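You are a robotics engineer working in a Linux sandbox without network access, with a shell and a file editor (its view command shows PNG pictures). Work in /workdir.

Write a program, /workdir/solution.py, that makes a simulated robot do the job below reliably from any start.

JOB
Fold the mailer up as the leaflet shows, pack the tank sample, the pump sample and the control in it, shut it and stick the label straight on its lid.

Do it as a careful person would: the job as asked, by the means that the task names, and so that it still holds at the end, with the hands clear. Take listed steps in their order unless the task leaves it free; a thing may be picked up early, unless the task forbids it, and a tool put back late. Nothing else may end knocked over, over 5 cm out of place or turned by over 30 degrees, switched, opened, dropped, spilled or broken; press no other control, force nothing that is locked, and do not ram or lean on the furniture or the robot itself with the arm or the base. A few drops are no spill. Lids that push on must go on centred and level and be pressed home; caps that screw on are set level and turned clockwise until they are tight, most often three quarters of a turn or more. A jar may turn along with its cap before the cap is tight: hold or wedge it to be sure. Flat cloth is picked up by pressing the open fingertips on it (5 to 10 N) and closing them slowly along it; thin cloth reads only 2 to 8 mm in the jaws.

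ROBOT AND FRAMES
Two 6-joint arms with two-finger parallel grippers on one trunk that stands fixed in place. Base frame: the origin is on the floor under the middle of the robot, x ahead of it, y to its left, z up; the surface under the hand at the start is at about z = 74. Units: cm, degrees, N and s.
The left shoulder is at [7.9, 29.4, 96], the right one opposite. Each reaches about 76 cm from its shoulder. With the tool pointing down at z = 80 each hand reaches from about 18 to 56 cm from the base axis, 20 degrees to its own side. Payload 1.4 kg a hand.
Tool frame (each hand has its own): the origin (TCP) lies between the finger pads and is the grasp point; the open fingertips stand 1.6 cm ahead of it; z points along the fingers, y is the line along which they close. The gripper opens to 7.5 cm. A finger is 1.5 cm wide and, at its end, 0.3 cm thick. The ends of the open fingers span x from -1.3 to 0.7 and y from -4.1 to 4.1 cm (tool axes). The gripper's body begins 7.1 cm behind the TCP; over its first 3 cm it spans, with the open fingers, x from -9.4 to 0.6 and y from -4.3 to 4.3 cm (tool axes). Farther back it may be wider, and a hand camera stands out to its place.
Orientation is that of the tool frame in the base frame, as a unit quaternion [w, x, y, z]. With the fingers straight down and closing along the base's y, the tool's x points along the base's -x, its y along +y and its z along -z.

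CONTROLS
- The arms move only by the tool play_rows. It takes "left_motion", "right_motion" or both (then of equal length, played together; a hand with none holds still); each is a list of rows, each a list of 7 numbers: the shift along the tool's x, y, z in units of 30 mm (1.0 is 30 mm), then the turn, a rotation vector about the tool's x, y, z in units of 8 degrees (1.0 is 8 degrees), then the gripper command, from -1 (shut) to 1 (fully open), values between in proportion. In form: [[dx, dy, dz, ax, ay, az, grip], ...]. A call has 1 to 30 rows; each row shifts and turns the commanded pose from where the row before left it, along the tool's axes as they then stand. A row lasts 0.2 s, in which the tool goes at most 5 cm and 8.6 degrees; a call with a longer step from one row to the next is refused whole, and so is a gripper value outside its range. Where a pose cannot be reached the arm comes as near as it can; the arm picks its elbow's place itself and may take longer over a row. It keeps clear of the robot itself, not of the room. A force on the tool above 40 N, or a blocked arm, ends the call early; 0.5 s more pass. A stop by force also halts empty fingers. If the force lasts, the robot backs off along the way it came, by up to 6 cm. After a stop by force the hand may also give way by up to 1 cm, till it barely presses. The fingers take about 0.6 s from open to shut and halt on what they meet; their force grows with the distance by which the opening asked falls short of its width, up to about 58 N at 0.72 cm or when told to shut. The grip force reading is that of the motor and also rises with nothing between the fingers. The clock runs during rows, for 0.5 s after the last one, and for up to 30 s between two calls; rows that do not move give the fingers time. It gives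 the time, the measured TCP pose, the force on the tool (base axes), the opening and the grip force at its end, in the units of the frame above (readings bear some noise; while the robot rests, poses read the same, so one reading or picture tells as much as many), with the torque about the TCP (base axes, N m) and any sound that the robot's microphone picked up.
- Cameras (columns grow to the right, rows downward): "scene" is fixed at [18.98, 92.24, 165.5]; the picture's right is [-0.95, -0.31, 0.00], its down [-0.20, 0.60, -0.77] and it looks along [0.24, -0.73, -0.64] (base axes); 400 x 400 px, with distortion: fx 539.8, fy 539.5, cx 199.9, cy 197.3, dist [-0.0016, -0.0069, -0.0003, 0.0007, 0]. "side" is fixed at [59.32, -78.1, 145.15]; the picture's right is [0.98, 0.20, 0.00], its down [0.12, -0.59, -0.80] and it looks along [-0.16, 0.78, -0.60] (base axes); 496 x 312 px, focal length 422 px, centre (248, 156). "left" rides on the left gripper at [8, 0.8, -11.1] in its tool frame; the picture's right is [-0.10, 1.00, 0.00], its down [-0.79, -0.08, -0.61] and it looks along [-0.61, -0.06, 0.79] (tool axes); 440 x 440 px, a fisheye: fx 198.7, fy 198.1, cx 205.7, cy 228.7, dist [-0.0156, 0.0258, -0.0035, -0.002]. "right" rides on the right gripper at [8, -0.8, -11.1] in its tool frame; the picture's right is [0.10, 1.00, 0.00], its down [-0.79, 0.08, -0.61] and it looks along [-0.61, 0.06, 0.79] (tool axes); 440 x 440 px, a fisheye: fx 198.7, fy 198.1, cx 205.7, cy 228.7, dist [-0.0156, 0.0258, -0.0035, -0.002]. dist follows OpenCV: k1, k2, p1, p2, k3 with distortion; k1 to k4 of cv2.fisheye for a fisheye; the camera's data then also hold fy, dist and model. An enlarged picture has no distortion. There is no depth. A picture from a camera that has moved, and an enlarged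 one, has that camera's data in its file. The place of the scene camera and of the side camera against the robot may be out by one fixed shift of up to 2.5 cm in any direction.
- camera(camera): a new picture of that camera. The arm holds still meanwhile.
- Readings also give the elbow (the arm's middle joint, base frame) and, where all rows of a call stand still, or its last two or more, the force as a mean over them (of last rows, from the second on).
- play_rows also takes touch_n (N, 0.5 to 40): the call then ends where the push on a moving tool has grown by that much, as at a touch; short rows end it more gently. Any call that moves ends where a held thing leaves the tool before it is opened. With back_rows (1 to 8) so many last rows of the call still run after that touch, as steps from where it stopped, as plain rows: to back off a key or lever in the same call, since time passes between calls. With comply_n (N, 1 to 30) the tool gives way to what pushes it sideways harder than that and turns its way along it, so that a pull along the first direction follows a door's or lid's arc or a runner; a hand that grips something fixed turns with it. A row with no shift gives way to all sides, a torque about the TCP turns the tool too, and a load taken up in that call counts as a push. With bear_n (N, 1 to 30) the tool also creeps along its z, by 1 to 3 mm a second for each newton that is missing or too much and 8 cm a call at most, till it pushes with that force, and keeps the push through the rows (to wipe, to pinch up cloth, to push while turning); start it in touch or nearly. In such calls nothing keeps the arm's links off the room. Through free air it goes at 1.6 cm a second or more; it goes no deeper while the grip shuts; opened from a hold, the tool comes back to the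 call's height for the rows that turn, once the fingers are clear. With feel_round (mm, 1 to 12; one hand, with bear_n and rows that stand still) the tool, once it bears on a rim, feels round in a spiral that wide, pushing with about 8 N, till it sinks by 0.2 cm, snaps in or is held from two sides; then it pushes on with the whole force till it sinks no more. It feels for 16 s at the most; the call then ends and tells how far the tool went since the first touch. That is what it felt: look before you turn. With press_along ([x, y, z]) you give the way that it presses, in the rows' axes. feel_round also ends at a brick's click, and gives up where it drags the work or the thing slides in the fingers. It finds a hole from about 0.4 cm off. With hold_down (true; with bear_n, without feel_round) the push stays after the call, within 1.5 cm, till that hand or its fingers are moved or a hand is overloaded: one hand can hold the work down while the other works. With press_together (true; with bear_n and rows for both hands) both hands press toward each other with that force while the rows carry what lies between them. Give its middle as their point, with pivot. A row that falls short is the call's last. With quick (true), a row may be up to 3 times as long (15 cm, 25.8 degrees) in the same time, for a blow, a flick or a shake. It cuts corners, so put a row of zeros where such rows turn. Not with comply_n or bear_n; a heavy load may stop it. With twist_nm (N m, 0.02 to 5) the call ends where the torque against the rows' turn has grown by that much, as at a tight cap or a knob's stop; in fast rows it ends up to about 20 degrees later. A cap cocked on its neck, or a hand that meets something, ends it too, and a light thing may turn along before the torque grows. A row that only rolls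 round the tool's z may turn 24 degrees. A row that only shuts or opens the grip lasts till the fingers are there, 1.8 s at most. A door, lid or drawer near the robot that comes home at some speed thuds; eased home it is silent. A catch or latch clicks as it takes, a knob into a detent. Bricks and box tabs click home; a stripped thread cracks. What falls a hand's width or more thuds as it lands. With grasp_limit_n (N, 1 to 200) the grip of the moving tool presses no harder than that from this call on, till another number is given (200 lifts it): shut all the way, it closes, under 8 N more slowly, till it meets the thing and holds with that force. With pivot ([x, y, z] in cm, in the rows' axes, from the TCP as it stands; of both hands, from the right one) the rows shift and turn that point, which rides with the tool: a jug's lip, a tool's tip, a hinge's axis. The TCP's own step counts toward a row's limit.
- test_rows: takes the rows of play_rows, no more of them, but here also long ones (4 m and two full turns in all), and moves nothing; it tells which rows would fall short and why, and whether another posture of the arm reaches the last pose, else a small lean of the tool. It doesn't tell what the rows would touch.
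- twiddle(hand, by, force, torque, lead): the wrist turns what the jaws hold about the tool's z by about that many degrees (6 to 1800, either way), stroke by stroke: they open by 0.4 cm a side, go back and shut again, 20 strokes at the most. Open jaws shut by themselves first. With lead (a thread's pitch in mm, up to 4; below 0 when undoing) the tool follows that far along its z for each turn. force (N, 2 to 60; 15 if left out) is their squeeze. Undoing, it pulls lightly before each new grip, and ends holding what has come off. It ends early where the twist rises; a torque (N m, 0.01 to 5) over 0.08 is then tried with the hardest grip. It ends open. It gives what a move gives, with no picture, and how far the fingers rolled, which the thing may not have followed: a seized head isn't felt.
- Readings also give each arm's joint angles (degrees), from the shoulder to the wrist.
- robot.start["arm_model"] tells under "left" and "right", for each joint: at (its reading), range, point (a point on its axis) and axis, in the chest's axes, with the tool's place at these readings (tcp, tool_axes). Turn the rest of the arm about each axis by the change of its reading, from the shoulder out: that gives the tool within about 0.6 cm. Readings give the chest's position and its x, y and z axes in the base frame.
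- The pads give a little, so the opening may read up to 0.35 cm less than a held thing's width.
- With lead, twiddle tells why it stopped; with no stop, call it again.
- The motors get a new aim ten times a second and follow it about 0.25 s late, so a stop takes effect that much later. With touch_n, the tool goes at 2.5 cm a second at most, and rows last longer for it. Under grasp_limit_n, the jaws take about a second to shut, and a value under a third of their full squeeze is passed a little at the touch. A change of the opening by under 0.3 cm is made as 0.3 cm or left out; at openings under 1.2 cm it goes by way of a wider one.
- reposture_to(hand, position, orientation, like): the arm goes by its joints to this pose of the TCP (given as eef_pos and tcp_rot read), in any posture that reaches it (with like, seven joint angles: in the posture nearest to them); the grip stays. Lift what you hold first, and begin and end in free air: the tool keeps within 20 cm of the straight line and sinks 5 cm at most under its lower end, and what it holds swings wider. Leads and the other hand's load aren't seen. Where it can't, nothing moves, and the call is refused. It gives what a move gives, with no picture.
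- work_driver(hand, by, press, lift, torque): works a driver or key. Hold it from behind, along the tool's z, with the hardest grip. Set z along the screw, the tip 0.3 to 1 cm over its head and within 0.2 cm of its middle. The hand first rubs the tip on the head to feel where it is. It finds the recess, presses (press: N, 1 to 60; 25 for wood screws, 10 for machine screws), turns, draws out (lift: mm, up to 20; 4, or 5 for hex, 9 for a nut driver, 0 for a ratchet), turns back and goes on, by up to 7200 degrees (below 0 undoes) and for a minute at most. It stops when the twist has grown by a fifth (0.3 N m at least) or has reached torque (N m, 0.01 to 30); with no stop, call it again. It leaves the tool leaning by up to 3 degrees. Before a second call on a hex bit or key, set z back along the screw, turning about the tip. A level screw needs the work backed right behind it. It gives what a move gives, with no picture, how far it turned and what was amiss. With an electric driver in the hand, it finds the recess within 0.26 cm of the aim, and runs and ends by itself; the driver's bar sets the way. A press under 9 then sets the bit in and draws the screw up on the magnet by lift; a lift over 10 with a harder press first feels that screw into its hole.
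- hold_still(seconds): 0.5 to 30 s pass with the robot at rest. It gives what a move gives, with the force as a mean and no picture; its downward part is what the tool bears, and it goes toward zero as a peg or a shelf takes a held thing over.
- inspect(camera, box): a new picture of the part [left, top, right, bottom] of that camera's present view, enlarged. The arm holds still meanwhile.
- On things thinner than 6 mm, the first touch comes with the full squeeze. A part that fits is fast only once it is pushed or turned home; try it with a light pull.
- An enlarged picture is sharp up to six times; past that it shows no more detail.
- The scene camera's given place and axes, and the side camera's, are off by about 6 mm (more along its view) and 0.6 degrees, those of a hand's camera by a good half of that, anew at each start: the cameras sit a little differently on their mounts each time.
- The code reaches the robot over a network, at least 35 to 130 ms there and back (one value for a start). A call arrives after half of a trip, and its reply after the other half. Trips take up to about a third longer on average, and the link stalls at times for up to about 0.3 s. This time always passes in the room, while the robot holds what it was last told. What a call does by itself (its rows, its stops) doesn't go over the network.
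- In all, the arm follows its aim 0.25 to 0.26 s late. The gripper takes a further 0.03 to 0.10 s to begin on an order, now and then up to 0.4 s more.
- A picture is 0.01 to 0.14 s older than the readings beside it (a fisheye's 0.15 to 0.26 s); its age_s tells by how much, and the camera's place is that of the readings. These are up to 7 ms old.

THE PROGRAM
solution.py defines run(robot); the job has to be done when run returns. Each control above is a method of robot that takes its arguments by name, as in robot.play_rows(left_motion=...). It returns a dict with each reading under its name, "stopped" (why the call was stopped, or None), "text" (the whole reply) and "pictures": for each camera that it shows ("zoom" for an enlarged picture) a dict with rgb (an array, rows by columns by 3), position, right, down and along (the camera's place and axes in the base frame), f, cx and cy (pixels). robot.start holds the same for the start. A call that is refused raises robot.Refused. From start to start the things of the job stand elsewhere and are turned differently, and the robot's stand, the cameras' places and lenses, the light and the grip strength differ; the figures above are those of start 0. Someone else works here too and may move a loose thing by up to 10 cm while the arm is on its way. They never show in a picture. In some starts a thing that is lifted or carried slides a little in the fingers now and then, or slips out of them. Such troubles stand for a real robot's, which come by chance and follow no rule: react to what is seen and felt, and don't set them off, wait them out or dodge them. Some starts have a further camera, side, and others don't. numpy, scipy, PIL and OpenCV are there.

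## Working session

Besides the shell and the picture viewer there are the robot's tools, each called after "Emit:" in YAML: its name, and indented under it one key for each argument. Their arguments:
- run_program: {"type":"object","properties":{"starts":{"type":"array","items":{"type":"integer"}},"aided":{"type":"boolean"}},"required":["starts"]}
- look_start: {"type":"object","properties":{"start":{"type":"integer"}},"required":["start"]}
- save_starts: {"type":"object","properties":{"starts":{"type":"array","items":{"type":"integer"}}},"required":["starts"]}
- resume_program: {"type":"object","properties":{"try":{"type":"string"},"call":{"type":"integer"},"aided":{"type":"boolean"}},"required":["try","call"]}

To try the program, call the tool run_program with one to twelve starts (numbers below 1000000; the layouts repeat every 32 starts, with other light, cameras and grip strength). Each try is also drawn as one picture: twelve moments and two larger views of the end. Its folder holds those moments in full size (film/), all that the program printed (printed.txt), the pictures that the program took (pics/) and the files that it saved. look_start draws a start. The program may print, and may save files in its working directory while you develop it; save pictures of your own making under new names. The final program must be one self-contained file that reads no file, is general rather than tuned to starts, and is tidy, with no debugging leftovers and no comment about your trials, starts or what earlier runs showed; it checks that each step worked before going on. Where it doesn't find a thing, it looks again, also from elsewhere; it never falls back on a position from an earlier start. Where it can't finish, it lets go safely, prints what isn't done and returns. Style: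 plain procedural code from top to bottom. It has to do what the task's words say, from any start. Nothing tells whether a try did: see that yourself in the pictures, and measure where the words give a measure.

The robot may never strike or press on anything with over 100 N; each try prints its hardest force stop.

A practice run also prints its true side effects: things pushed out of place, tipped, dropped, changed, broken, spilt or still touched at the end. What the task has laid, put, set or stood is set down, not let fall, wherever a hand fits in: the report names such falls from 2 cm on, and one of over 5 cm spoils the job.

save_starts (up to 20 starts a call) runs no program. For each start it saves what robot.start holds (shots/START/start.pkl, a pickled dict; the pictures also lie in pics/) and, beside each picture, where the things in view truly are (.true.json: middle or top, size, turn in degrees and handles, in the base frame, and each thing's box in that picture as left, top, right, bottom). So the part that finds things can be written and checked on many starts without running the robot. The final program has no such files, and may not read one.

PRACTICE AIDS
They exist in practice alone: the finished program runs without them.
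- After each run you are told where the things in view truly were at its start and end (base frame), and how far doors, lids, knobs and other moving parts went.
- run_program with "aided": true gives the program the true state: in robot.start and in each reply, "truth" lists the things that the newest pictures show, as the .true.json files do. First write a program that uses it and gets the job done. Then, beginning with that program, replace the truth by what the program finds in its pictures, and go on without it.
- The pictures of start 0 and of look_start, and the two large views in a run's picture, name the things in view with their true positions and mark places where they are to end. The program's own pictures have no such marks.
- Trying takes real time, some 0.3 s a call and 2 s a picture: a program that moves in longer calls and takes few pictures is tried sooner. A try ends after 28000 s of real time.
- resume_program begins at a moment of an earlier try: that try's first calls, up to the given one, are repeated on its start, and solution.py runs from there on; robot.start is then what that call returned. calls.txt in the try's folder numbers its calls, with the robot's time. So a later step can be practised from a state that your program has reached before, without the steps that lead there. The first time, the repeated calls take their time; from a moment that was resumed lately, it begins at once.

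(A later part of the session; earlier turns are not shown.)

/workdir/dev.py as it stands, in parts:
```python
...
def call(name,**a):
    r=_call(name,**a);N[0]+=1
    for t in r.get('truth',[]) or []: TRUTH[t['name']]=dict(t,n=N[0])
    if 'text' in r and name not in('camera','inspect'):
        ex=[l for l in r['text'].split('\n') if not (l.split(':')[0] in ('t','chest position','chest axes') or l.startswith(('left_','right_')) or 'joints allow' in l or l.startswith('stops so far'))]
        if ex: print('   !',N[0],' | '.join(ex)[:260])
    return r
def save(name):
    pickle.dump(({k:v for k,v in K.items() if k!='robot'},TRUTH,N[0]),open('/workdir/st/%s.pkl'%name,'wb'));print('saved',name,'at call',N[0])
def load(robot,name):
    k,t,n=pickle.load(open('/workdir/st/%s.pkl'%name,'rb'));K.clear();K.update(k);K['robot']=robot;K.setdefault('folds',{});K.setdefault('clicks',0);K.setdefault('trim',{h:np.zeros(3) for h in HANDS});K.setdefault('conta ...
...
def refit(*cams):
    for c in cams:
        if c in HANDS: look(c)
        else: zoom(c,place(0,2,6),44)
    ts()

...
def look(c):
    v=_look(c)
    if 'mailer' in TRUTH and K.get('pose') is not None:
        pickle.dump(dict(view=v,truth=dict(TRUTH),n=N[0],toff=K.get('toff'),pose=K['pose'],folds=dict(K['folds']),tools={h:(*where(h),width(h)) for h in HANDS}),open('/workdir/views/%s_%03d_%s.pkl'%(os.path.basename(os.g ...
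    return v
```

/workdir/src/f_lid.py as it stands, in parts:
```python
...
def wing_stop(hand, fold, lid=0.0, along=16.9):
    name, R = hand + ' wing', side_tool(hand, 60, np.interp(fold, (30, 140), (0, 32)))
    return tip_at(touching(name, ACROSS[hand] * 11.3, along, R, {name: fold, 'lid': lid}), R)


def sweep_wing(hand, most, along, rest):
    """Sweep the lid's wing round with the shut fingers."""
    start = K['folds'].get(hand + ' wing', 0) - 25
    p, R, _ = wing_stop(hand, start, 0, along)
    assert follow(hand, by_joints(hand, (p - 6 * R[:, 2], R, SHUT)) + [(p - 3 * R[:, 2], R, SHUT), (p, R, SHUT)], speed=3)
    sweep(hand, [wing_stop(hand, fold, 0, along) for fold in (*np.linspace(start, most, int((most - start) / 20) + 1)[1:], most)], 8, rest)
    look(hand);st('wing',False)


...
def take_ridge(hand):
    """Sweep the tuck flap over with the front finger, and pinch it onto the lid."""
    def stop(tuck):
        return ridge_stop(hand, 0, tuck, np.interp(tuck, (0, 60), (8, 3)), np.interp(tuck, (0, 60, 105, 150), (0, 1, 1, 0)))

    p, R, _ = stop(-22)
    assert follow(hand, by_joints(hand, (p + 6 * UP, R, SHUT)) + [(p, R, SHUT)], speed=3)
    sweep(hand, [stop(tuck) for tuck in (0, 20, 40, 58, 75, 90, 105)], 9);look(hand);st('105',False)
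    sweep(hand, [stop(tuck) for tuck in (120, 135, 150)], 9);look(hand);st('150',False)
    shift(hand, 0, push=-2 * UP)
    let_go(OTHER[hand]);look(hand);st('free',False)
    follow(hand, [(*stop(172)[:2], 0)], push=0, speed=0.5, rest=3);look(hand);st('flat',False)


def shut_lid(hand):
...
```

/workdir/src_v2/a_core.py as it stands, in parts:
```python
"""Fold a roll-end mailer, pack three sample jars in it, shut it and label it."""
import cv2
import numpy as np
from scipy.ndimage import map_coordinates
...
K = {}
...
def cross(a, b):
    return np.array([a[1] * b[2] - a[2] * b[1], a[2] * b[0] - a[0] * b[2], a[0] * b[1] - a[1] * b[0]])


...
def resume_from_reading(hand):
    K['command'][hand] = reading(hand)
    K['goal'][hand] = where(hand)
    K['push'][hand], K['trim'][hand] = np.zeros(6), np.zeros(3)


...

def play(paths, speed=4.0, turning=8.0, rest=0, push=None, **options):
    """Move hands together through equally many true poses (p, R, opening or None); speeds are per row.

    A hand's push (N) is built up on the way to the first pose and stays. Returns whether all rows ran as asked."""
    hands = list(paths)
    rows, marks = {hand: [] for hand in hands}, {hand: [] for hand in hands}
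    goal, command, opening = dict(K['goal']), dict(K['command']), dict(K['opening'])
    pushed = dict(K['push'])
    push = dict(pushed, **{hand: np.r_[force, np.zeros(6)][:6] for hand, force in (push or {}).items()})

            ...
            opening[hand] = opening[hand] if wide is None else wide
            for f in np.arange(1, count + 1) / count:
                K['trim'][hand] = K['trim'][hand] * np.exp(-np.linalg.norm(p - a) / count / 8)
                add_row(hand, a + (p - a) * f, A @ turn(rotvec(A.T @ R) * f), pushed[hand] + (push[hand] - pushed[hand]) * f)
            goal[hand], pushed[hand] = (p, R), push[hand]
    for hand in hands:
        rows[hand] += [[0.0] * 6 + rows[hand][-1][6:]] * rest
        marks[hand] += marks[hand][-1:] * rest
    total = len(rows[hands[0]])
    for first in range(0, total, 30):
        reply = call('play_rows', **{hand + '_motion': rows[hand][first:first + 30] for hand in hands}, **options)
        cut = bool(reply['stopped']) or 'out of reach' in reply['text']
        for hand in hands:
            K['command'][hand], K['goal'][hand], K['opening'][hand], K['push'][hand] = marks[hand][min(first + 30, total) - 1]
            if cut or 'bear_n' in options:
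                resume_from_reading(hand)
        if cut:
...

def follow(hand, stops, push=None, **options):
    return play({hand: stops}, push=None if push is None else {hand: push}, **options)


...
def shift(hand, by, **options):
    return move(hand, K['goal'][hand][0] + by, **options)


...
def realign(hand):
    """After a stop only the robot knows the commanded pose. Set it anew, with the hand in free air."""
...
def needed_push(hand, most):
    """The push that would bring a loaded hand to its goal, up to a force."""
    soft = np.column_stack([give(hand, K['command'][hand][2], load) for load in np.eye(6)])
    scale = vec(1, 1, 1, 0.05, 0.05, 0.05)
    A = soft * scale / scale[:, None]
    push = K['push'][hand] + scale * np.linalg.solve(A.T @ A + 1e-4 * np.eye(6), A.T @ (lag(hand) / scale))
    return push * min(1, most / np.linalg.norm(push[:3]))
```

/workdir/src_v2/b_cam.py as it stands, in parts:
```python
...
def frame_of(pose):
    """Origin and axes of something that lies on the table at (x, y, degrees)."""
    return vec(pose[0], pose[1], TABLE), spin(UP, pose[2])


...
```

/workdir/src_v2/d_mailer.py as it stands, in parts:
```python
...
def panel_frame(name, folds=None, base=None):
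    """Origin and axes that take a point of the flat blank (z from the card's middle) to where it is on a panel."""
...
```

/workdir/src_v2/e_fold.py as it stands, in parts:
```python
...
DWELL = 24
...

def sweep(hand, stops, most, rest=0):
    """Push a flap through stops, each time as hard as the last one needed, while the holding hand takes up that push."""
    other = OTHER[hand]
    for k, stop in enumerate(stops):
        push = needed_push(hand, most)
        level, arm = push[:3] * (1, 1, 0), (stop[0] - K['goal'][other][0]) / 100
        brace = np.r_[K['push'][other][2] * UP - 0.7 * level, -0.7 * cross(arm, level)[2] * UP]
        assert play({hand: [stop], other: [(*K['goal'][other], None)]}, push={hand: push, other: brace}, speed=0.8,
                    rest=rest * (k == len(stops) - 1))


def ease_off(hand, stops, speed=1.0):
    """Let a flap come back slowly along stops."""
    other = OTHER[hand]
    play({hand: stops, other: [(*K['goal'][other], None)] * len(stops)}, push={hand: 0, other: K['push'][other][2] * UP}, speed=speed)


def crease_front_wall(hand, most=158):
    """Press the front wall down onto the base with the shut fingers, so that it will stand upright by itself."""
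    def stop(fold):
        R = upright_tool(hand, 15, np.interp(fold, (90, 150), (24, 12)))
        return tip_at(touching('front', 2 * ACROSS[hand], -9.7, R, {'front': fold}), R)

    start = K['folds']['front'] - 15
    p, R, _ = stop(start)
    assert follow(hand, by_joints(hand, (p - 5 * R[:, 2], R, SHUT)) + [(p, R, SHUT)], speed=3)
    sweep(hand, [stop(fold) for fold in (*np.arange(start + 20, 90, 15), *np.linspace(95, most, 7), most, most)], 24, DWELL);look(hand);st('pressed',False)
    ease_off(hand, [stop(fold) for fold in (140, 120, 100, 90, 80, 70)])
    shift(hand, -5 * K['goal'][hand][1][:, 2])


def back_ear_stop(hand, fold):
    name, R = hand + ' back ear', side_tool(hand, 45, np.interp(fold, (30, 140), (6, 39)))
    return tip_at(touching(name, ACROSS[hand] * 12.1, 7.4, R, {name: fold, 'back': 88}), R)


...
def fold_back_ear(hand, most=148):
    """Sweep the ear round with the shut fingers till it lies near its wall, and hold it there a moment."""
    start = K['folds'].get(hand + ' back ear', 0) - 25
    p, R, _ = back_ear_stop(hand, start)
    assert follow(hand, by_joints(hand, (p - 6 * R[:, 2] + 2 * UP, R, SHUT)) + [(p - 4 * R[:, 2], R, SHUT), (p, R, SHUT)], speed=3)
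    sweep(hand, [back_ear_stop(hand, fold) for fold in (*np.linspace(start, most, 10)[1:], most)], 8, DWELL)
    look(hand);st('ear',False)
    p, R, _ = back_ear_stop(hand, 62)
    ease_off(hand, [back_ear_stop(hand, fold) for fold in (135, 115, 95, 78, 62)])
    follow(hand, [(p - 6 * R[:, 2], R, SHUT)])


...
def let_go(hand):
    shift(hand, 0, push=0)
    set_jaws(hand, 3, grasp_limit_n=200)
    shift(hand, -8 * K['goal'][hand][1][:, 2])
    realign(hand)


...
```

```bash
cd /workdir; python3 - <<'E'
s=open('src/a_core.py').read()
a=s.index("    total = len(rows[hands[0]])"); b=s.index("def follow(")
s=s[:a]+'''    done, total = 0, len(rows[hands[0]])
    while done < total:
        reply = call('play_rows', **{hand + '_motion': rows[hand][done:done + 30] for hand in hands}, **options)
        cut = bool(reply['stopped']) or 'out of reach' in reply['text']
        folded_away = re.search(r'stopped in row (\\d+).*held thing left', reply['text']) if not carrying else None
        done = min(done + (int(folded_away[1]) if folded_away else 30), total)
        for hand in hands:
            K['command'][hand], K['goal'][hand], K['opening'][hand], K['push'][hand] = marks[hand][done - 1]
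            if cut and not folded_away:
                resume_from_reading(hand)
        for hand in hands if cut else ():
            realign(hand)
        if cut and not folded_away:
            return False
    return True


'''+s[b:]
s=s.replace("rest=0, push=None, **options):\n    \"\"\"Move hands","rest=0, push=None, carrying=False, **options):\n    \"\"\"Move hands")
s=s.replace("import cv2\n","import re\n\nimport cv2\n",1)
open('src/a_core.py','w').write(s)
s=open('src/e_fold.py').read()
s=s.replace("""    shift(hand, -8 * K['goal'][hand][1][:, 2])
    realign(hand)
""","""    shift(hand, -8 * K['goal'][hand][1][:, 2])
""")
open('src/e_fold.py','w').write(s)
E
cat > solution.py <<'E'
import sys; sys.path.insert(0,'/workdir')
from dev import *
def run(robot):
    load(robot,'wingR');K['brief']=True
    take_ridge('right')
    refit('left')
    save('ridge')
    assert K['folds']['tuck']>150
    shut_lid('right');refit('left','scene')
    call('hold_still',seconds=10);refit('left')
    save('shut')
E
```

```text
(no output)
```

Emit:
resume_program:
  try: "090_start29"
  call: 245
  aided: true

```text
start 29: the program crashed; ended at 392 s after 21 calls; force stops 0; side effects: lab box flap is still touched; picture: runs/091_start29/film.png
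truly, at the start (base frame, cm): mailer middle [39.6, -6.9, 74.1], turned -90.0 degrees; tank sample middle [58.1, 24.5, 75.7], turned -67.0 degrees; mailer inside top [40.0, -6.9, 74.3], turned -90.0 degrees; pump sample middle [47.1, 17.0, 75.7], turned -46.0 degrees; control middle [58.3, 9.7, 75.7], turned 124.0 degrees; label middle [48.1, -35.8, 81.5], turned -74.0 degrees; mailer right outer wall middle [39.6, -18.6, 74.1], turned to -0.0 degrees (shut 90.0, open 0.0); mailer right front ear middle [31.7, -17.6, 74.1], turned to -0.0 degrees (shut 90.0, open 0.0); mailer right wall top middle [39.6, -21.9, 74.1], turned to -0.0 degrees (shut 90.0, open 0.0); red lead middle [38.4, 56.0, 74.2]; mailer right inner wall middle [39.6, -25.0, 74.1], turned to -0.0 degrees (shut 90.0, open 0.0); white lead middle [38.4, 44.0, 74.2]; mailer front wall middle [31.6, -6.9, 74.1], turned to 0.0 degrees (shut 90.0, open 0.0); mailer right back ear middle [47.5, -17.6, 74.1], turned to 0.0 degrees (shut 90.0, open 0.0); mailer back wall middle [47.7, -6.9, 74.1], turned to -0.0 degrees (shut 90.0, open 0.0); red plug middle [50.4, 53.8, 74.6], turned -90.0 degrees
truly, at the end (base frame, cm): mailer middle [41.3, 1.2, 75.6], turned -89.0 degrees; tank sample middle [58.1, 24.5, 75.7], turned -67.0 degrees; pump sample middle [43.1, 25.4, 75.7], turned -37.0 degrees; control middle [54.8, 19.6, 75.7], turned 60.0 degrees; label middle [48.1, -35.8, 81.5], turned -74.0 degrees; mailer tuck flap middle [47.4, 1.3, 89.2], turned to 108.2 degrees (shut 90.0, open 0.0); mailer left lid wing middle [48.7, 11.2, 84.6], turned to -0.3 degrees (shut 90.0, open 0.0); mailer lid middle [48.9, 1.4, 84.6], turned to 4.7 degrees (shut 90.0, open 0.0); mailer left wall top middle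 [42.7, 9.7, 81.2], turned to 80.2 degrees (shut 90.0, open 0.0); mailer right lid wing middle [47.0, -6.3, 85.0], turned to 91.3 degrees (shut 90.0, open 0.0); mailer left outer wall middle [41.9, 10.0, 78.4], turned to 89.6 degrees (shut 90.0, open 0.0); mailer left inner wall middle [41.9, 9.3, 78.6], turned to 99.0 degrees (shut 90.0, open 0.0); mailer left front ear middle [39.0, 9.6, 79.1], turned to 89.4 degrees (shut 90.0, open 0.0); mailer right wall top middle [43.1, -7.3, 81.2], turned to 80.4 degrees (shut 90.0, open 0.0); mailer back wall middle [47.0, 1.3, 76.9], turned to 89.5 degrees (shut 90.0, open 0.0); mailer front wall middle [37.1, 1.1, 79.8], turned to 89.5 degrees (shut 90.0, open 0.0)
truly, parts that move: mailer right outer wall turns from 90 (shut) to 0 (open) degrees: -0 at the start, -0 to 89.6 on the way, 89.6 at the end; mailer right front ear turns from 90 (shut) to 0 (open) degrees: -0 at the start, -0 to -0 on the way, -0 at the end; mailer right wall top turns from 90 (shut) to 0 (open) degrees: -0 at the start, -0 to 80.4 on the way, 80.4 at the end; mailer right inner wall turns from 90 (shut) to 0 (open) degrees: -0 at the start, -0 to 98.8 on the way, 98.8 at the end; mailer front wall turns from 90 (shut) to 0 (open) degrees: 0 at the start, 0 to 89.5 on the way, 89.5 at the end; mailer right back ear turns from 90 (shut) to 0 (open) degrees: 0 at the start, 0 to 0 on the way, 0 at the end; mailer back wall turns from 90 (shut) to 0 (open) degrees: -0 at the start, -0 to 89.5 on the way, 89.5 at the end; mailer right lid wing turns from 90 (shut) to 0 (open) degrees: -0.2 at the start, -0.2 to 156.9 on the way, 91.3 at the end
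   T#254 [40.9, 1.1, 74.5] -90.0 4 lid=5 Rlidwing=91 tuckflap=90
    105 l lag=[0.6 0.2 0.2]/1.9 w=0.20 push=[3.3 0.6 -3 0 0 0.3] r lag=[-1.6 0.3 0.5]/3.2 w=4.46 push=[-4.7 -0.8 -3.4 0 0.2 0.1]
   T#258 [41.1, 1.1, 74.8] -89.0 8 lid=9 Rlidwing=91 tuckflap=94
    150 l lag=[0.7 -0.2 0.2]/2.1 w=0.20 push=[-2.1 -1.8 -3 0 0 -0.2] r lag=[-0.2 0.2 2.3]/1.8 w=2.05 push=[3 2.5 -8.1 0 0 0]
   T#263 [41.1, 1.1, 74.7] -89.0 7 lid=5 Rlidwing=91 tuckflap=97
    free l lag=[-0.2 0 -0.2]/0.5 w=3.00 push=[0 0 0 0 0 0] r lag=[0.1 0.3 2.5]/2.5 w=2.05 push=[0 0 -2 0 0 0]
   T#265 [41.3, 1.2, 75.6] -89.0 16 lid=5 Rlidwing=91 tuckflap=108
    flat l lag=[-0.2 0 -0.2]/0.6 w=3.00 push=[0 0 0 0 0 0] r lag=[1.3 0.5 2.7]/5.0 w=0.00 push=[0 0 0 0 0 0]
   T#266 [41.3, 1.2, 75.6] -89.0 16 lid=5 Rlidwing=91 tuckflap=108
saved ridge at call 266
Traceback (most recent call last):
  File "solution.py", line 8, in run
    assert K['folds']['tuck']>150
           ^^^^^^^^^^^^^^^^^^^^^^
AssertionError
```

```bash
cd /workdir; python3 - <<'E'
s=open('src/e_fold.py').read()
a=s.index("def sweep("); b=s.index("def ease_off(")
s=s[:a]+'''def sweep(hand, name, stop_at, folds, most, rest=0):
    """Push a flap through folds, each time as hard as the last one needed, while the holding hand takes up that push."""
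    other, last = OTHER[hand], None
    for k, fold in enumerate(folds):
        stop, normal = stop_at(fold), panel_frame(name, {name: fold})[1][:, 2]
        force = np.linalg.norm(K['push'][hand][:3]) if last is None else needed_push(hand, 40)[:3] @ last
        push, last = np.clip(force, 0, most) * normal, normal
        level, arm = push * (1, 1, 0), (stop[0] - K['goal'][other][0]) / 100
        brace = np.r_[K['push'][other][2] * UP - 0.7 * level, -0.7 * cross(arm, level)[2] * UP]
        assert play({hand: [stop], other: [(*K['goal'][other], None)]}, push={hand: push, other: brace}, speed=0.8,
                    rest=rest * (k == len(folds) - 1))
        K.get('verbose') and print('    sw',round(fold),round(force,1),np.round(-lag(hand)[:3]@frame_of(K['pose'])[1],1),np.round(-lag(other)[:3]@frame_of(K['pose'])[1],1))


'''+s[b:]
s=s.replace("sweep(hand, [stop(fold) for fold in (*np.arange(start + 20, 90, 15), *np.linspace(95, most, 7), most, most)], 24, DWELL)","sweep(hand, 'front', stop, (*np.arange(start + 20, 90, 15), *np.linspace(95, most, 7), most, most), 24, DWELL)")
s=s.replace("sweep(hand, [back_ear_stop(hand, fold) for fold in (*np.linspace(start, most, 10)[1:], most)], 8, DWELL)","sweep(hand, hand + ' back ear', lambda fold: back_ear_stop(hand, fold), (*np.linspace(start, most, 10)[1:], most), 6, DWELL)")
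open('src/e_fold.py','w').write(s)
s=open('src/f_lid.py').read()
s=s.replace("sweep(hand, [wing_stop(hand, fold, 0, along) for fold in (*np.linspace(start, most, int((most - start) / 20) + 1)[1:], most)], 8, rest)","sweep(hand, hand + ' wing', lambda fold: wing_stop(hand, fold, 0, along), (*np.linspace(start, most, int((most - start) / 20) + 1)[1:], most), 7, rest)")
s=s.replace("np.interp(tuck, (0, 60, 105, 150), (0, 1, 1, 0))","np.interp(tuck, (0, 60, 118, 150), (0, 2.2, 2.2, 0))")
s=s.replace("sweep(hand, [stop(tuck) for tuck in (0, 20, 40, 58, 75, 90, 105)], 9);look(hand);st('105',False)","sweep(hand, 'tuck', stop, (0, 20, 40, 58, 75, 90, 105, 118), 8);look(hand);st('118',False)")
s=s.replace("sweep(hand, [stop(tuck) for tuck in (120, 135, 150)], 9)","follow(hand, [stop(tuck) for tuck in (128, 139, 150)], speed=0.5, push=-3 * UP, rest=1)")
open('src/f_lid.py','w').write(s)
E
sed -i "s/K\['brief'\]=True/K['brief']=K['verbose']=True/" solution.py
```

```text
(no output)
```

Emit:
resume_program:
  try: "090_start29"
  call: 245
  aided: true

```text
start 29: the program crashed; ended at 392 s after 20 calls; force stops 0; side effects: lab box flap is still touched; picture: runs/092_start29/film.png
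truly, at the start (base frame, cm): mailer middle [39.6, -6.9, 74.1], turned -90.0 degrees; tank sample middle [58.1, 24.5, 75.7], turned -67.0 degrees; mailer inside top [40.0, -6.9, 74.3], turned -90.0 degrees; pump sample middle [47.1, 17.0, 75.7], turned -46.0 degrees; control middle [58.3, 9.7, 75.7], turned 124.0 degrees; label middle [48.1, -35.8, 81.5], turned -74.0 degrees; mailer right outer wall middle [39.6, -18.6, 74.1], turned to -0.0 degrees (shut 90.0, open 0.0); mailer right front ear middle [31.7, -17.6, 74.1], turned to -0.0 degrees (shut 90.0, open 0.0); mailer right wall top middle [39.6, -21.9, 74.1], turned to -0.0 degrees (shut 90.0, open 0.0); red lead middle [38.4, 56.0, 74.2]; mailer right inner wall middle [39.6, -25.0, 74.1], turned to -0.0 degrees (shut 90.0, open 0.0); white lead middle [38.4, 44.0, 74.2]; mailer front wall middle [31.6, -6.9, 74.1], turned to 0.0 degrees (shut 90.0, open 0.0); mailer right back ear middle [47.5, -17.6, 74.1], turned to 0.0 degrees (shut 90.0, open 0.0); mailer back wall middle [47.7, -6.9, 74.1], turned to -0.0 degrees (shut 90.0, open 0.0); red plug middle [50.4, 53.8, 74.6], turned -90.0 degrees
truly, at the end (base frame, cm): mailer middle [38.9, 1.2, 74.1], turned -98.0 degrees; tank sample middle [58.1, 24.5, 75.7], turned -67.0 degrees; mailer inside top [39.3, 1.1, 74.3], turned -98.0 degrees; pump sample middle [43.1, 25.4, 75.7], turned -37.0 degrees; control middle [54.8, 19.6, 75.7], turned 60.0 degrees; label middle [48.1, -35.8, 81.5], turned -74.0 degrees; mailer lid middle [43.8, 0.5, 84.9], turned to 2.1 degrees (shut 90.0, open 0.0); mailer tuck flap middle [42.9, 0.6, 92.3], turned to 14.0 degrees (shut 90.0, open 0.0); mailer left lid wing middle [45.2, 10.2, 85.0], turned to -0.6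 degrees (shut 90.0, open 0.0); mailer right lid wing middle [40.6, -6.8, 84.9], turned to 91.2 degrees (shut 90.0, open 0.0); mailer left wall top middle [40.2, 9.6, 80.0], turned to 80.2 degrees (shut 90.0, open 0.0); mailer back wall middle [44.0, 0.4, 77.1], turned to 90.3 degrees (shut 90.0, open 0.0); mailer left outer wall middle [40.2, 9.9, 77.1], turned to 89.6 degrees (shut 90.0, open 0.0); mailer left inner wall middle [40.1, 9.2, 77.2], turned to 99.0 degrees (shut 90.0, open 0.0); mailer right wall top middle [37.7, -7.3, 80.0], turned to 80.4 degrees (shut 90.0, open 0.0); mailer right back ear middle [40.5, -7.7, 76.9], turned to 89.5 degrees (shut 90.0, open 0.0)
truly, parts that move: mailer right outer wall turns from 90 (shut) to 0 (open) degrees: -0 at the start, -0 to 89.6 on the way, 89.6 at the end; mailer right front ear turns from 90 (shut) to 0 (open) degrees: -0 at the start, -0 to -0 on the way, -0 at the end; mailer right wall top turns from 90 (shut) to 0 (open) degrees: -0 at the start, -0 to 80.4 on the way, 80.4 at the end; mailer right inner wall turns from 90 (shut) to 0 (open) degrees: -0 at the start, -0 to 98.8 on the way, 98.8 at the end; mailer front wall turns from 90 (shut) to 0 (open) degrees: 0 at the start, 0 to 89.5 on the way, 89.5 at the end; mailer right back ear turns from 90 (shut) to 0 (open) degrees: 0 at the start, 0 to 89.5 on the way, 89.5 at the end; mailer back wall turns from 90 (shut) to 0 (open) degrees: -0 at the start, -0 to 90.3 on the way, 90.3 at the end; mailer left lid wing turns from 90 (shut) to 0 (open) degrees: -0.6 at the start, -0.6 to -0.6 on the way, -0.6 at the end
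    sw 0 0.0 [0.1 0 -0.2] [-0.1 0.3 0.3]
    sw 20 0.4 [0.1 1 -0.1] [-0.2 0.2 0.3]
    sw 40 2.4 [0 1 0.1] [-0.2 0.2 0.3]
    sw 58 3.4 [0 1.4 0.9] [-0.1 0.2 0.3]
    sw 75 5.3 [-0.1 1.9 0.9] [-0.1 0.1 0.3]
    sw 90 6.5 [-0.1 2.3 0.9] [0 0 0.3]
    sw 105 6.4 [0 2.6 1] [0 0 0.3]
    sw 118 4.7 [0.1 2.4 1.3] [0 -0.1 0.3]
   T#255 [40.9, 1.3, 74.1] -90.0 0 Rlidwing=91 tuckflap=28
    118 l lag=[-0.1 0 0.3]/1.7 w=0.23 push=[-1.6 -0.1 -3 0 0 -0.1] r lag=[2.5 -0.1 1.3]/5.8 w=5.25 push=[2.3 0.1 -4.1 0 0 0]
   T#257 [40.9, 1.2, 74.1] -90.0 0 Rlidwing=91 tuckflap=30
    150 l lag=[-0.1 0 0.3]/1.7 w=0.23 push=[-1.6 -0.1 -3 0 0 -0.1] r lag=[1.9 -0.1 1]/3.9 w=1.95 push=[0 0 -3 0 0 0]
   T#262 [39.3, 1.2, 74.2] -97.0 0 lid=3 Rlidwing=91 tuckflap=14
    free l lag=[-0.2 0.1 -0.4]/0.6 w=3.04 push=[0 0 0 0 0 0] r lag=[0.5 -0.4 0.2]/1.4 w=1.98 push=[0 0 -2 0 0 0]
   T#264 [38.9, 1.2, 74.1] -98.0 0 lid=2 Rlidwing=91 tuckflap=14
    flat l lag=[-0.2 0.2 -0.4]/0.5 w=3.04 push=[0 0 0 0 0 0] r lag=[0 -0.1 0.1]/0.3 w=0.00 push=[0 0 0 0 0 0]
   T#265 [38.9, 1.2, 74.1] -98.0 0 lid=2 Rlidwing=91 tuckflap=14
saved ridge at call 265
Traceback (most recent call last):
  File "solution.py", line 8, in run
    assert K['folds']['tuck']>150
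           ^^^^^^^^^^^^^^^^^^^^^^
AssertionError
```

```bash
cd /workdir; ls; wc -l src/*.py dev.py; cat src/a_core.py
```

```text
__pycache__
calan.py
calan2.py
calan3.py
dev.py
ex.py
fing.py
fitcoll.py
kin.py
lib.py
mont.py
old_dev.py
old_fold_v1.py
pics
pics.sh
planB.py
planC.py
planD.py
pp.sh
runs
shots
solution.py
src
src_v2
st
st_a.pkl
start0
t.py
t_find.py
t_top.py
v
views
vis.py
  332 src/a_core.py
  235 src/b_cam.py
   70 src/c_survey.py
   60 src/d_mailer.py
  313 src/e_fold.py
   85 src/f_lid.py
  160 dev.py
 1255 total
"""Fold a roll-end mailer, pack three sample jars in it, shut it and label it."""
import re

import cv2
import numpy as np
from scipy.ndimage import map_coordinates
from scipy.optimize import least_squares
from scipy.spatial.transform import Rotation

HANDS = ('left', 'right')
SIDE = {'left': 1, 'right': -1}
OTHER = {'left': 'right', 'right': 'left'}
TABLE = 74.0
UP = np.array([0.0, 0.0, 1.0])
JOINTS = [0, 1, 3, 4, 5, 6]
STIFFNESS = np.array([80, 80, 80, 17, 12, 12])
OPEN, SHUT = 7.5, 0.08

# All that the program knows: readings, commanded poses, calibration and the mailer's state.
K = {}


class Trouble(Exception):
    """A step that cannot be finished."""


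# ---------------------------------------------------------------- geometry

def vec(*v):
    return np.array(v, float)


def unit(v):
    v = np.asarray(v, float)
    return v / np.linalg.norm(v)


def cross(a, b):
    return np.array([a[1] * b[2] - a[2] * b[1], a[2] * b[0] - a[0] * b[2], a[0] * b[1] - a[1] * b[0]])


def turn(v):
    """Rotation matrix of a rotation vector."""
    return cv2.Rodrigues(np.asarray(v, float))[0]


def spin(axis, degrees):
    return turn(unit(axis) * np.radians(degrees))


def rotvec(R):
    v = vec(R[2, 1] - R[1, 2], R[0, 2] - R[2, 0], R[1, 0] - R[0, 1]) / 2
    s, c = np.linalg.norm(v), (np.trace(R) - 1) / 2
    if c < -0.9:
        return Rotation.from_matrix(R).as_rotvec()
    return v if s < 1e-9 else v * np.arctan2(s, c) / s


def angle_between(A, B):
    return np.degrees(np.linalg.norm(rotvec(A.T @ B)))


def wrap(degrees):
    return (degrees + 180) % 360 - 180


def sin(degrees):
    return np.sin(np.radians(degrees))


def cos(degrees):
    return np.cos(np.radians(degrees))


def tool(fingers, camera_side):
    """Tool axes from the way the fingers point and the side that the hand camera is on."""
    z = unit(fingers)
    x = unit(np.asarray(camera_side, float) - z * np.dot(camera_side, z))
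    return np.column_stack([x, cross(z, x), z])


# ---------------------------------------------------------------- arm model

def read_arm(model, chest):
    u, _, v = np.linalg.svd(np.array(model['tool_axes']).T)
    return dict(at=np.radians(model['at'])[JOINTS], range=np.radians(model['range'])[JOINTS],
                point=np.array(model['point'])[JOINTS] + chest, axis=[unit(model['axis'][j]) for j in JOINTS],
                tcp=np.array(model['tcp']) + chest, axes=u @ v)


def forward(hand, q):
    """Nominal tool pose for joint angles, with each joint's point and axis."""
    arm = K['arm'][hand]
    R, t = np.eye(3), np.zeros(3)
    points, axes = np.empty((6, 3)), np.empty((6, 3))
    for j in range(6):
        p, a = arm['point'][j], arm['axis'][j]
        points[j], axes[j] = R @ p + t, R @ a
        Q = turn(a * (q[j] - arm['at'][j]))
        t = t + R @ (p - Q @ p)
        R = R @ Q
    return R @ arm['tcp'] + t, R @ arm['axes'], points, axes


def inverse(hand, p, R, q):
    """Joint angles for a nominal pose, and by how much (cm) they miss it."""
    limits = K['arm'][hand]['range']
    for _ in range(40):
        a, A, points, axes = forward(hand, q)
        error = np.r_[p - a, 15 * rotvec(R @ A.T)]
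        if np.linalg.norm(error) < 0.02:
            break
        J = np.vstack([np.cross(axes, a - points).T, 15 * axes.T])
        step = np.linalg.solve(J.T @ J + 0.3 * np.eye(6), J.T @ error)
        new = np.clip(q + step * min(1, 0.4 / np.abs(step).max()), limits[:, 0], limits[:, 1])
        if np.abs(new - q).max() < 1e-4:
            break
        q = new
    return q, np.linalg.norm(error)


# An arm's error: joint offsets, shift and turn of its mount, give of the joints under their
# own weight, shift and turn of the hand camera. These are the values to expect and their spread.
ERROR_MEAN = np.r_[np.zeros(6), 0, 0, 0, 0, -0.018, 0, np.radians([0, 0.05, 0.1, 0.3, 0.15, 0]), np.zeros(6)]
ERROR_SPREAD = np.r_[np.radians([0.6, 0.9, 1.2, 4.5, 2.5, 2.5]), 1.2, 0.6, 0.4, 0.006, 0.012, 0.004,
                     np.radians([0.001, 0.05, 0.15, 0.2, 0.2, 0.001]), 0.35, 0.35, 0.4, 0.006, 0.006, 0.006]


def weight_torques(points, axes, p, R):
    masses = ((1.2, (points[1] + points[2]) / 2), (0.9, (points[2] + points[3]) / 2),
              (0.45, (points[3] + points[4]) / 2), (0.4, points[5]), (0.7, p + R @ vec(-4, 0, -10)))
    torques = np.zeros(6)
    for j in range(1, 6):
        arm = sum(m * (c - points[j]) for m, c in masses[j - 1:])
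        torques[j] = 0.0981 * (arm[0] * axes[j][1] - arm[1] * axes[j][0])
    return torques


def true_pose(hand, p, R, q, error=None):
    """Where the tool truly is when it reads (p, R) at joint angles q."""
    e = K['error'][hand] if error is None else error
    a, A, points, axes = forward(hand, q)
    b, B, _, _ = forward(hand, q + e[:6] + e[12:18] * weight_torques(points, axes, a, A))
    mount, foot = turn(e[9:12]), K['arm'][hand]['point'][0]
    return foot + e[6:9] + mount @ (b + p - a - foot), mount @ B @ A.T @ R


def reading_for(hand, p, R, q):
    """The reading at which the tool truly is at (p, R), with its joint angles and their miss."""
    a, A, _, _ = forward(hand, q)
    for _ in range(4):
        b, B = true_pose(hand, a, A, q)
        if np.linalg.norm(p - b) + 0.25 * angle_between(B, R) < 0.03:
            return a, A, q, 0.0
        a, A = a + p - b, R @ B.T @ A
        q, miss = inverse(hand, a, A, q)
    return a, A, q, miss


def reading(hand):
    r = K['last']
    w, x, y, z = r[hand + '_tcp_rot']
    return (np.array(r[hand + '_eef_pos'], float), Rotation.from_quat([x, y, z, w]).as_matrix(),
            np.radians(r[hand + '_joint angles'])[JOINTS])


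def where(hand):
    return true_pose(hand, *reading(hand))


def width(hand):
    return K['last'][hand + '_width']


def posture(hand, p, R):
    """Joint angles at which the tool truly is at a pose, and by how much they miss it."""
    foot = K['arm'][hand]['point'][0]
    start = np.radians([-SIDE[hand] * np.degrees(np.arctan2(p[1] - foot[1], p[0] - foot[0])), 35, 100, 30, 90, 0])
    return reading_for(hand, p, R, start)[2:]


def slack(hand, p, R):
    """Degrees that the joints have left at a pose; below 0 if it is out of reach."""
    q, miss = posture(hand, p, R)
    if miss > 0.1:
        return -10 * miss
    limits = K['arm'][hand]['range']
    room = np.degrees(np.minimum(q - limits[:, 0], limits[:, 1] - q))
    return (room - [0, 0, 12, 0, 8, 0]).min()


# ---------------------------------------------------------------- moving

def call(name, **arguments):
    reply = getattr(K['robot'], name)(**arguments)
    if 't' in reply:
        K['last'] = {key: value for key, value in reply.items() if key != 'pictures'}
    K['clicks'] = K.get('clicks', 0) + sum('click' in line for line in reply['text'].split('\n') if line.startswith('heard'))
    return reply


def begin(robot):
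    start = robot.start
    K.clear()
    K.update(robot=robot, last=start, command={}, goal={}, push={}, trim={}, folds={}, contact={hand: vec(0, 0, 1.6) for hand in HANDS}, opening={hand: OPEN for hand in HANDS},
             arm={hand: read_arm(start['arm_model'][hand], np.array(start['chest position'])) for hand in HANDS},
             error={hand: ERROR_MEAN.copy() for hand in HANDS},
             pose=None, lie=0, lies={}, sights=[], tips={}, mount={}, fixed={})
    for hand in HANDS:
        resume_from_reading(hand)


def resume_from_reading(hand):
    K['command'][hand] = reading(hand)
    K['goal'][hand] = where(hand)
    K['push'][hand], K['trim'][hand] = np.zeros(6), np.zeros(3)


def give(hand, q, push):
    """The shift and turn by which the soft arm has to be sent beyond a pose to push there with a force and a moment."""
    p, R, points, axes = forward(hand, q)
    bend = (np.cross(axes, p + R @ K['contact'][hand] - points) @ push[:3] / 100 + axes @ push[3:]) / STIFFNESS
    return np.r_[bend @ np.cross(axes, p - points), bend @ axes]


def play(paths, speed=4.0, turning=8.0, rest=0, push=None, carrying=False, **options):
    """Move hands together through equally many true poses (p, R, opening or None); speeds are per row.

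    A hand's push (N) is built up on the way to the first pose and stays. Returns whether all rows ran as asked."""
    hands = list(paths)
    rows, marks = {hand: [] for hand in hands}, {hand: [] for hand in hands}
    goal, command, opening = dict(K['goal']), dict(K['command']), dict(K['opening'])
    pushed = dict(K['push'])
    push = dict(pushed, **{hand: np.r_[force, np.zeros(6)][:6] for hand, force in (push or {}).items()})

    def add_row(hand, p, R, force):
        a, A, q = command[hand]
        b, B, q, _ = reading_for(hand, p + K['trim'][hand], R, q)
        beyond = give(hand, q, force)
        shift, twist = A.T @ (b + beyond[:3] - a), np.degrees(rotvec(A.T @ turn(beyond[3:]) @ B))
        part = min(1, 4.95 / max(np.linalg.norm(shift), 1e-6), 8.55 / max(np.linalg.norm(twist), 1e-6))
        command[hand] = a + A @ shift * part, A @ turn(np.radians(twist) * part), q
        grip = float(np.clip(opening[hand] / OPEN * 2 - 1, -1, 1))
        rows[hand].append([*(shift * part / 3).tolist(), *(twist * part / 8).tolist(), grip])
        marks[hand].append((command[hand], (p, R), opening[hand], force))

    for stops in zip(*paths.values()):
        count = 1
        for hand, (p, R, _) in zip(hands, stops):
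            count = max(count, np.linalg.norm(p - goal[hand][0]) / speed, angle_between(goal[hand][1], R) / turning,
                        np.linalg.norm(push[hand] - pushed[hand]) / 5)
        count = int(np.ceil(count - 1e-6))
        for hand, (p, R, wide) in zip(hands, stops):
            a, A = goal[hand]
            opening[hand] = opening[hand] if wide is None else wide
            for f in np.arange(1, count + 1) / count:
                K['trim'][hand] = K['trim'][hand] * np.exp(-np.linalg.norm(p - a) / count / 8)
                add_row(hand, a + (p - a) * f, A @ turn(rotvec(A.T @ R) * f), pushed[hand] + (push[hand] - pushed[hand]) * f)
            goal[hand], pushed[hand] = (p, R), push[hand]
    for hand in hands:
        rows[hand] += [[0.0] * 6 + rows[hand][-1][6:]] * rest
        marks[hand] += marks[hand][-1:] * rest
    done, total = 0, len(rows[hands[0]])
    while done < total:
        reply = call('play_rows', **{hand + '_motion': rows[hand][done:done + 30] for hand in hands}, **options)
        cut = bool(reply['stopped']) or 'out of reach' in reply['text']
        folded_away = re.search(r'stopped in row (\d+).*held thing left', reply['text']) if not carrying else None
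        done = min(done + (int(folded_away[1]) if folded_away else 30), total)
        for hand in hands:
            K['command'][hand], K['goal'][hand], K['opening'][hand], K['push'][hand] = marks[hand][done - 1]
            if cut and not folded_away:
                resume_from_reading(hand)
        for hand in hands if cut else ():
            realign(hand)
        if cut and not folded_away:
            return False
    return True


def follow(hand, stops, push=None, **options):
    return play({hand: stops}, push=None if push is None else {hand: push}, **options)


def move(hand, p, R=None, opening=None, **options):
    return follow(hand, [(p, K['goal'][hand][1] if R is None else R, opening)], **options)


def shift(hand, by, **options):
    return move(hand, K['goal'][hand][0] + by, **options)


def set_jaws(hand, opening, rest=2, **options):
    return move(hand, K['goal'][hand][0], None, opening, rest=rest, **options)


def by_joints(hand, stop):
    """Stops that lead to a stop with all joints turning evenly."""
    a, (b, _) = K['command'][hand][2], posture(hand, *stop[:2])
    postures = np.linspace(a, b, int(np.abs(b - a).max() / 0.15) + 2)[1:-1]
    return [(*true_pose(hand, *forward(hand, q)[:2], q), stop[2]) for q in postures] + [stop]


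def realign(hand):
    """After a stop only the robot knows the commanded pose. Set it anew, with the hand in free air."""
    p, R, _ = K['command'][hand]
    x, y, z, w = Rotation.from_matrix(R).as_quat().tolist()
    try:
        call('reposture_to', hand=hand, position=p.tolist(), orientation=[w, x, y, z], like=K['last'][hand + '_joint angles'])
    except K['robot'].Refused:
        resume_from_reading(hand)


def settle(hand):
    """Take out what the joints' friction has left between a free hand and its goal, for the moves nearby."""
    miss = K['goal'][hand][0] - where(hand)[0]
    if np.linalg.norm(miss) < 0.8:
        K['trim'][hand] = K['trim'][hand] + miss


def lag(hand):
    """The shift and turn from where a hand is to its goal."""
    (p, R), (a, A) = K['goal'][hand], where(hand)
    return np.r_[p - a, rotvec(R @ A.T)]


def needed_push(hand, most):
    """The push that would bring a loaded hand to its goal, up to a force."""
    soft = np.column_stack([give(hand, K['command'][hand][2], load) for load in np.eye(6)])
    scale = vec(1, 1, 1, 0.05, 0.05, 0.05)
    A = soft * scale / scale[:, None]
    push = K['push'][hand] + scale * np.linalg.solve(A.T @ A + 1e-4 * np.eye(6), A.T @ (lag(hand) / scale))
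    return push * min(1, most / np.linalg.norm(push[:3]))
```

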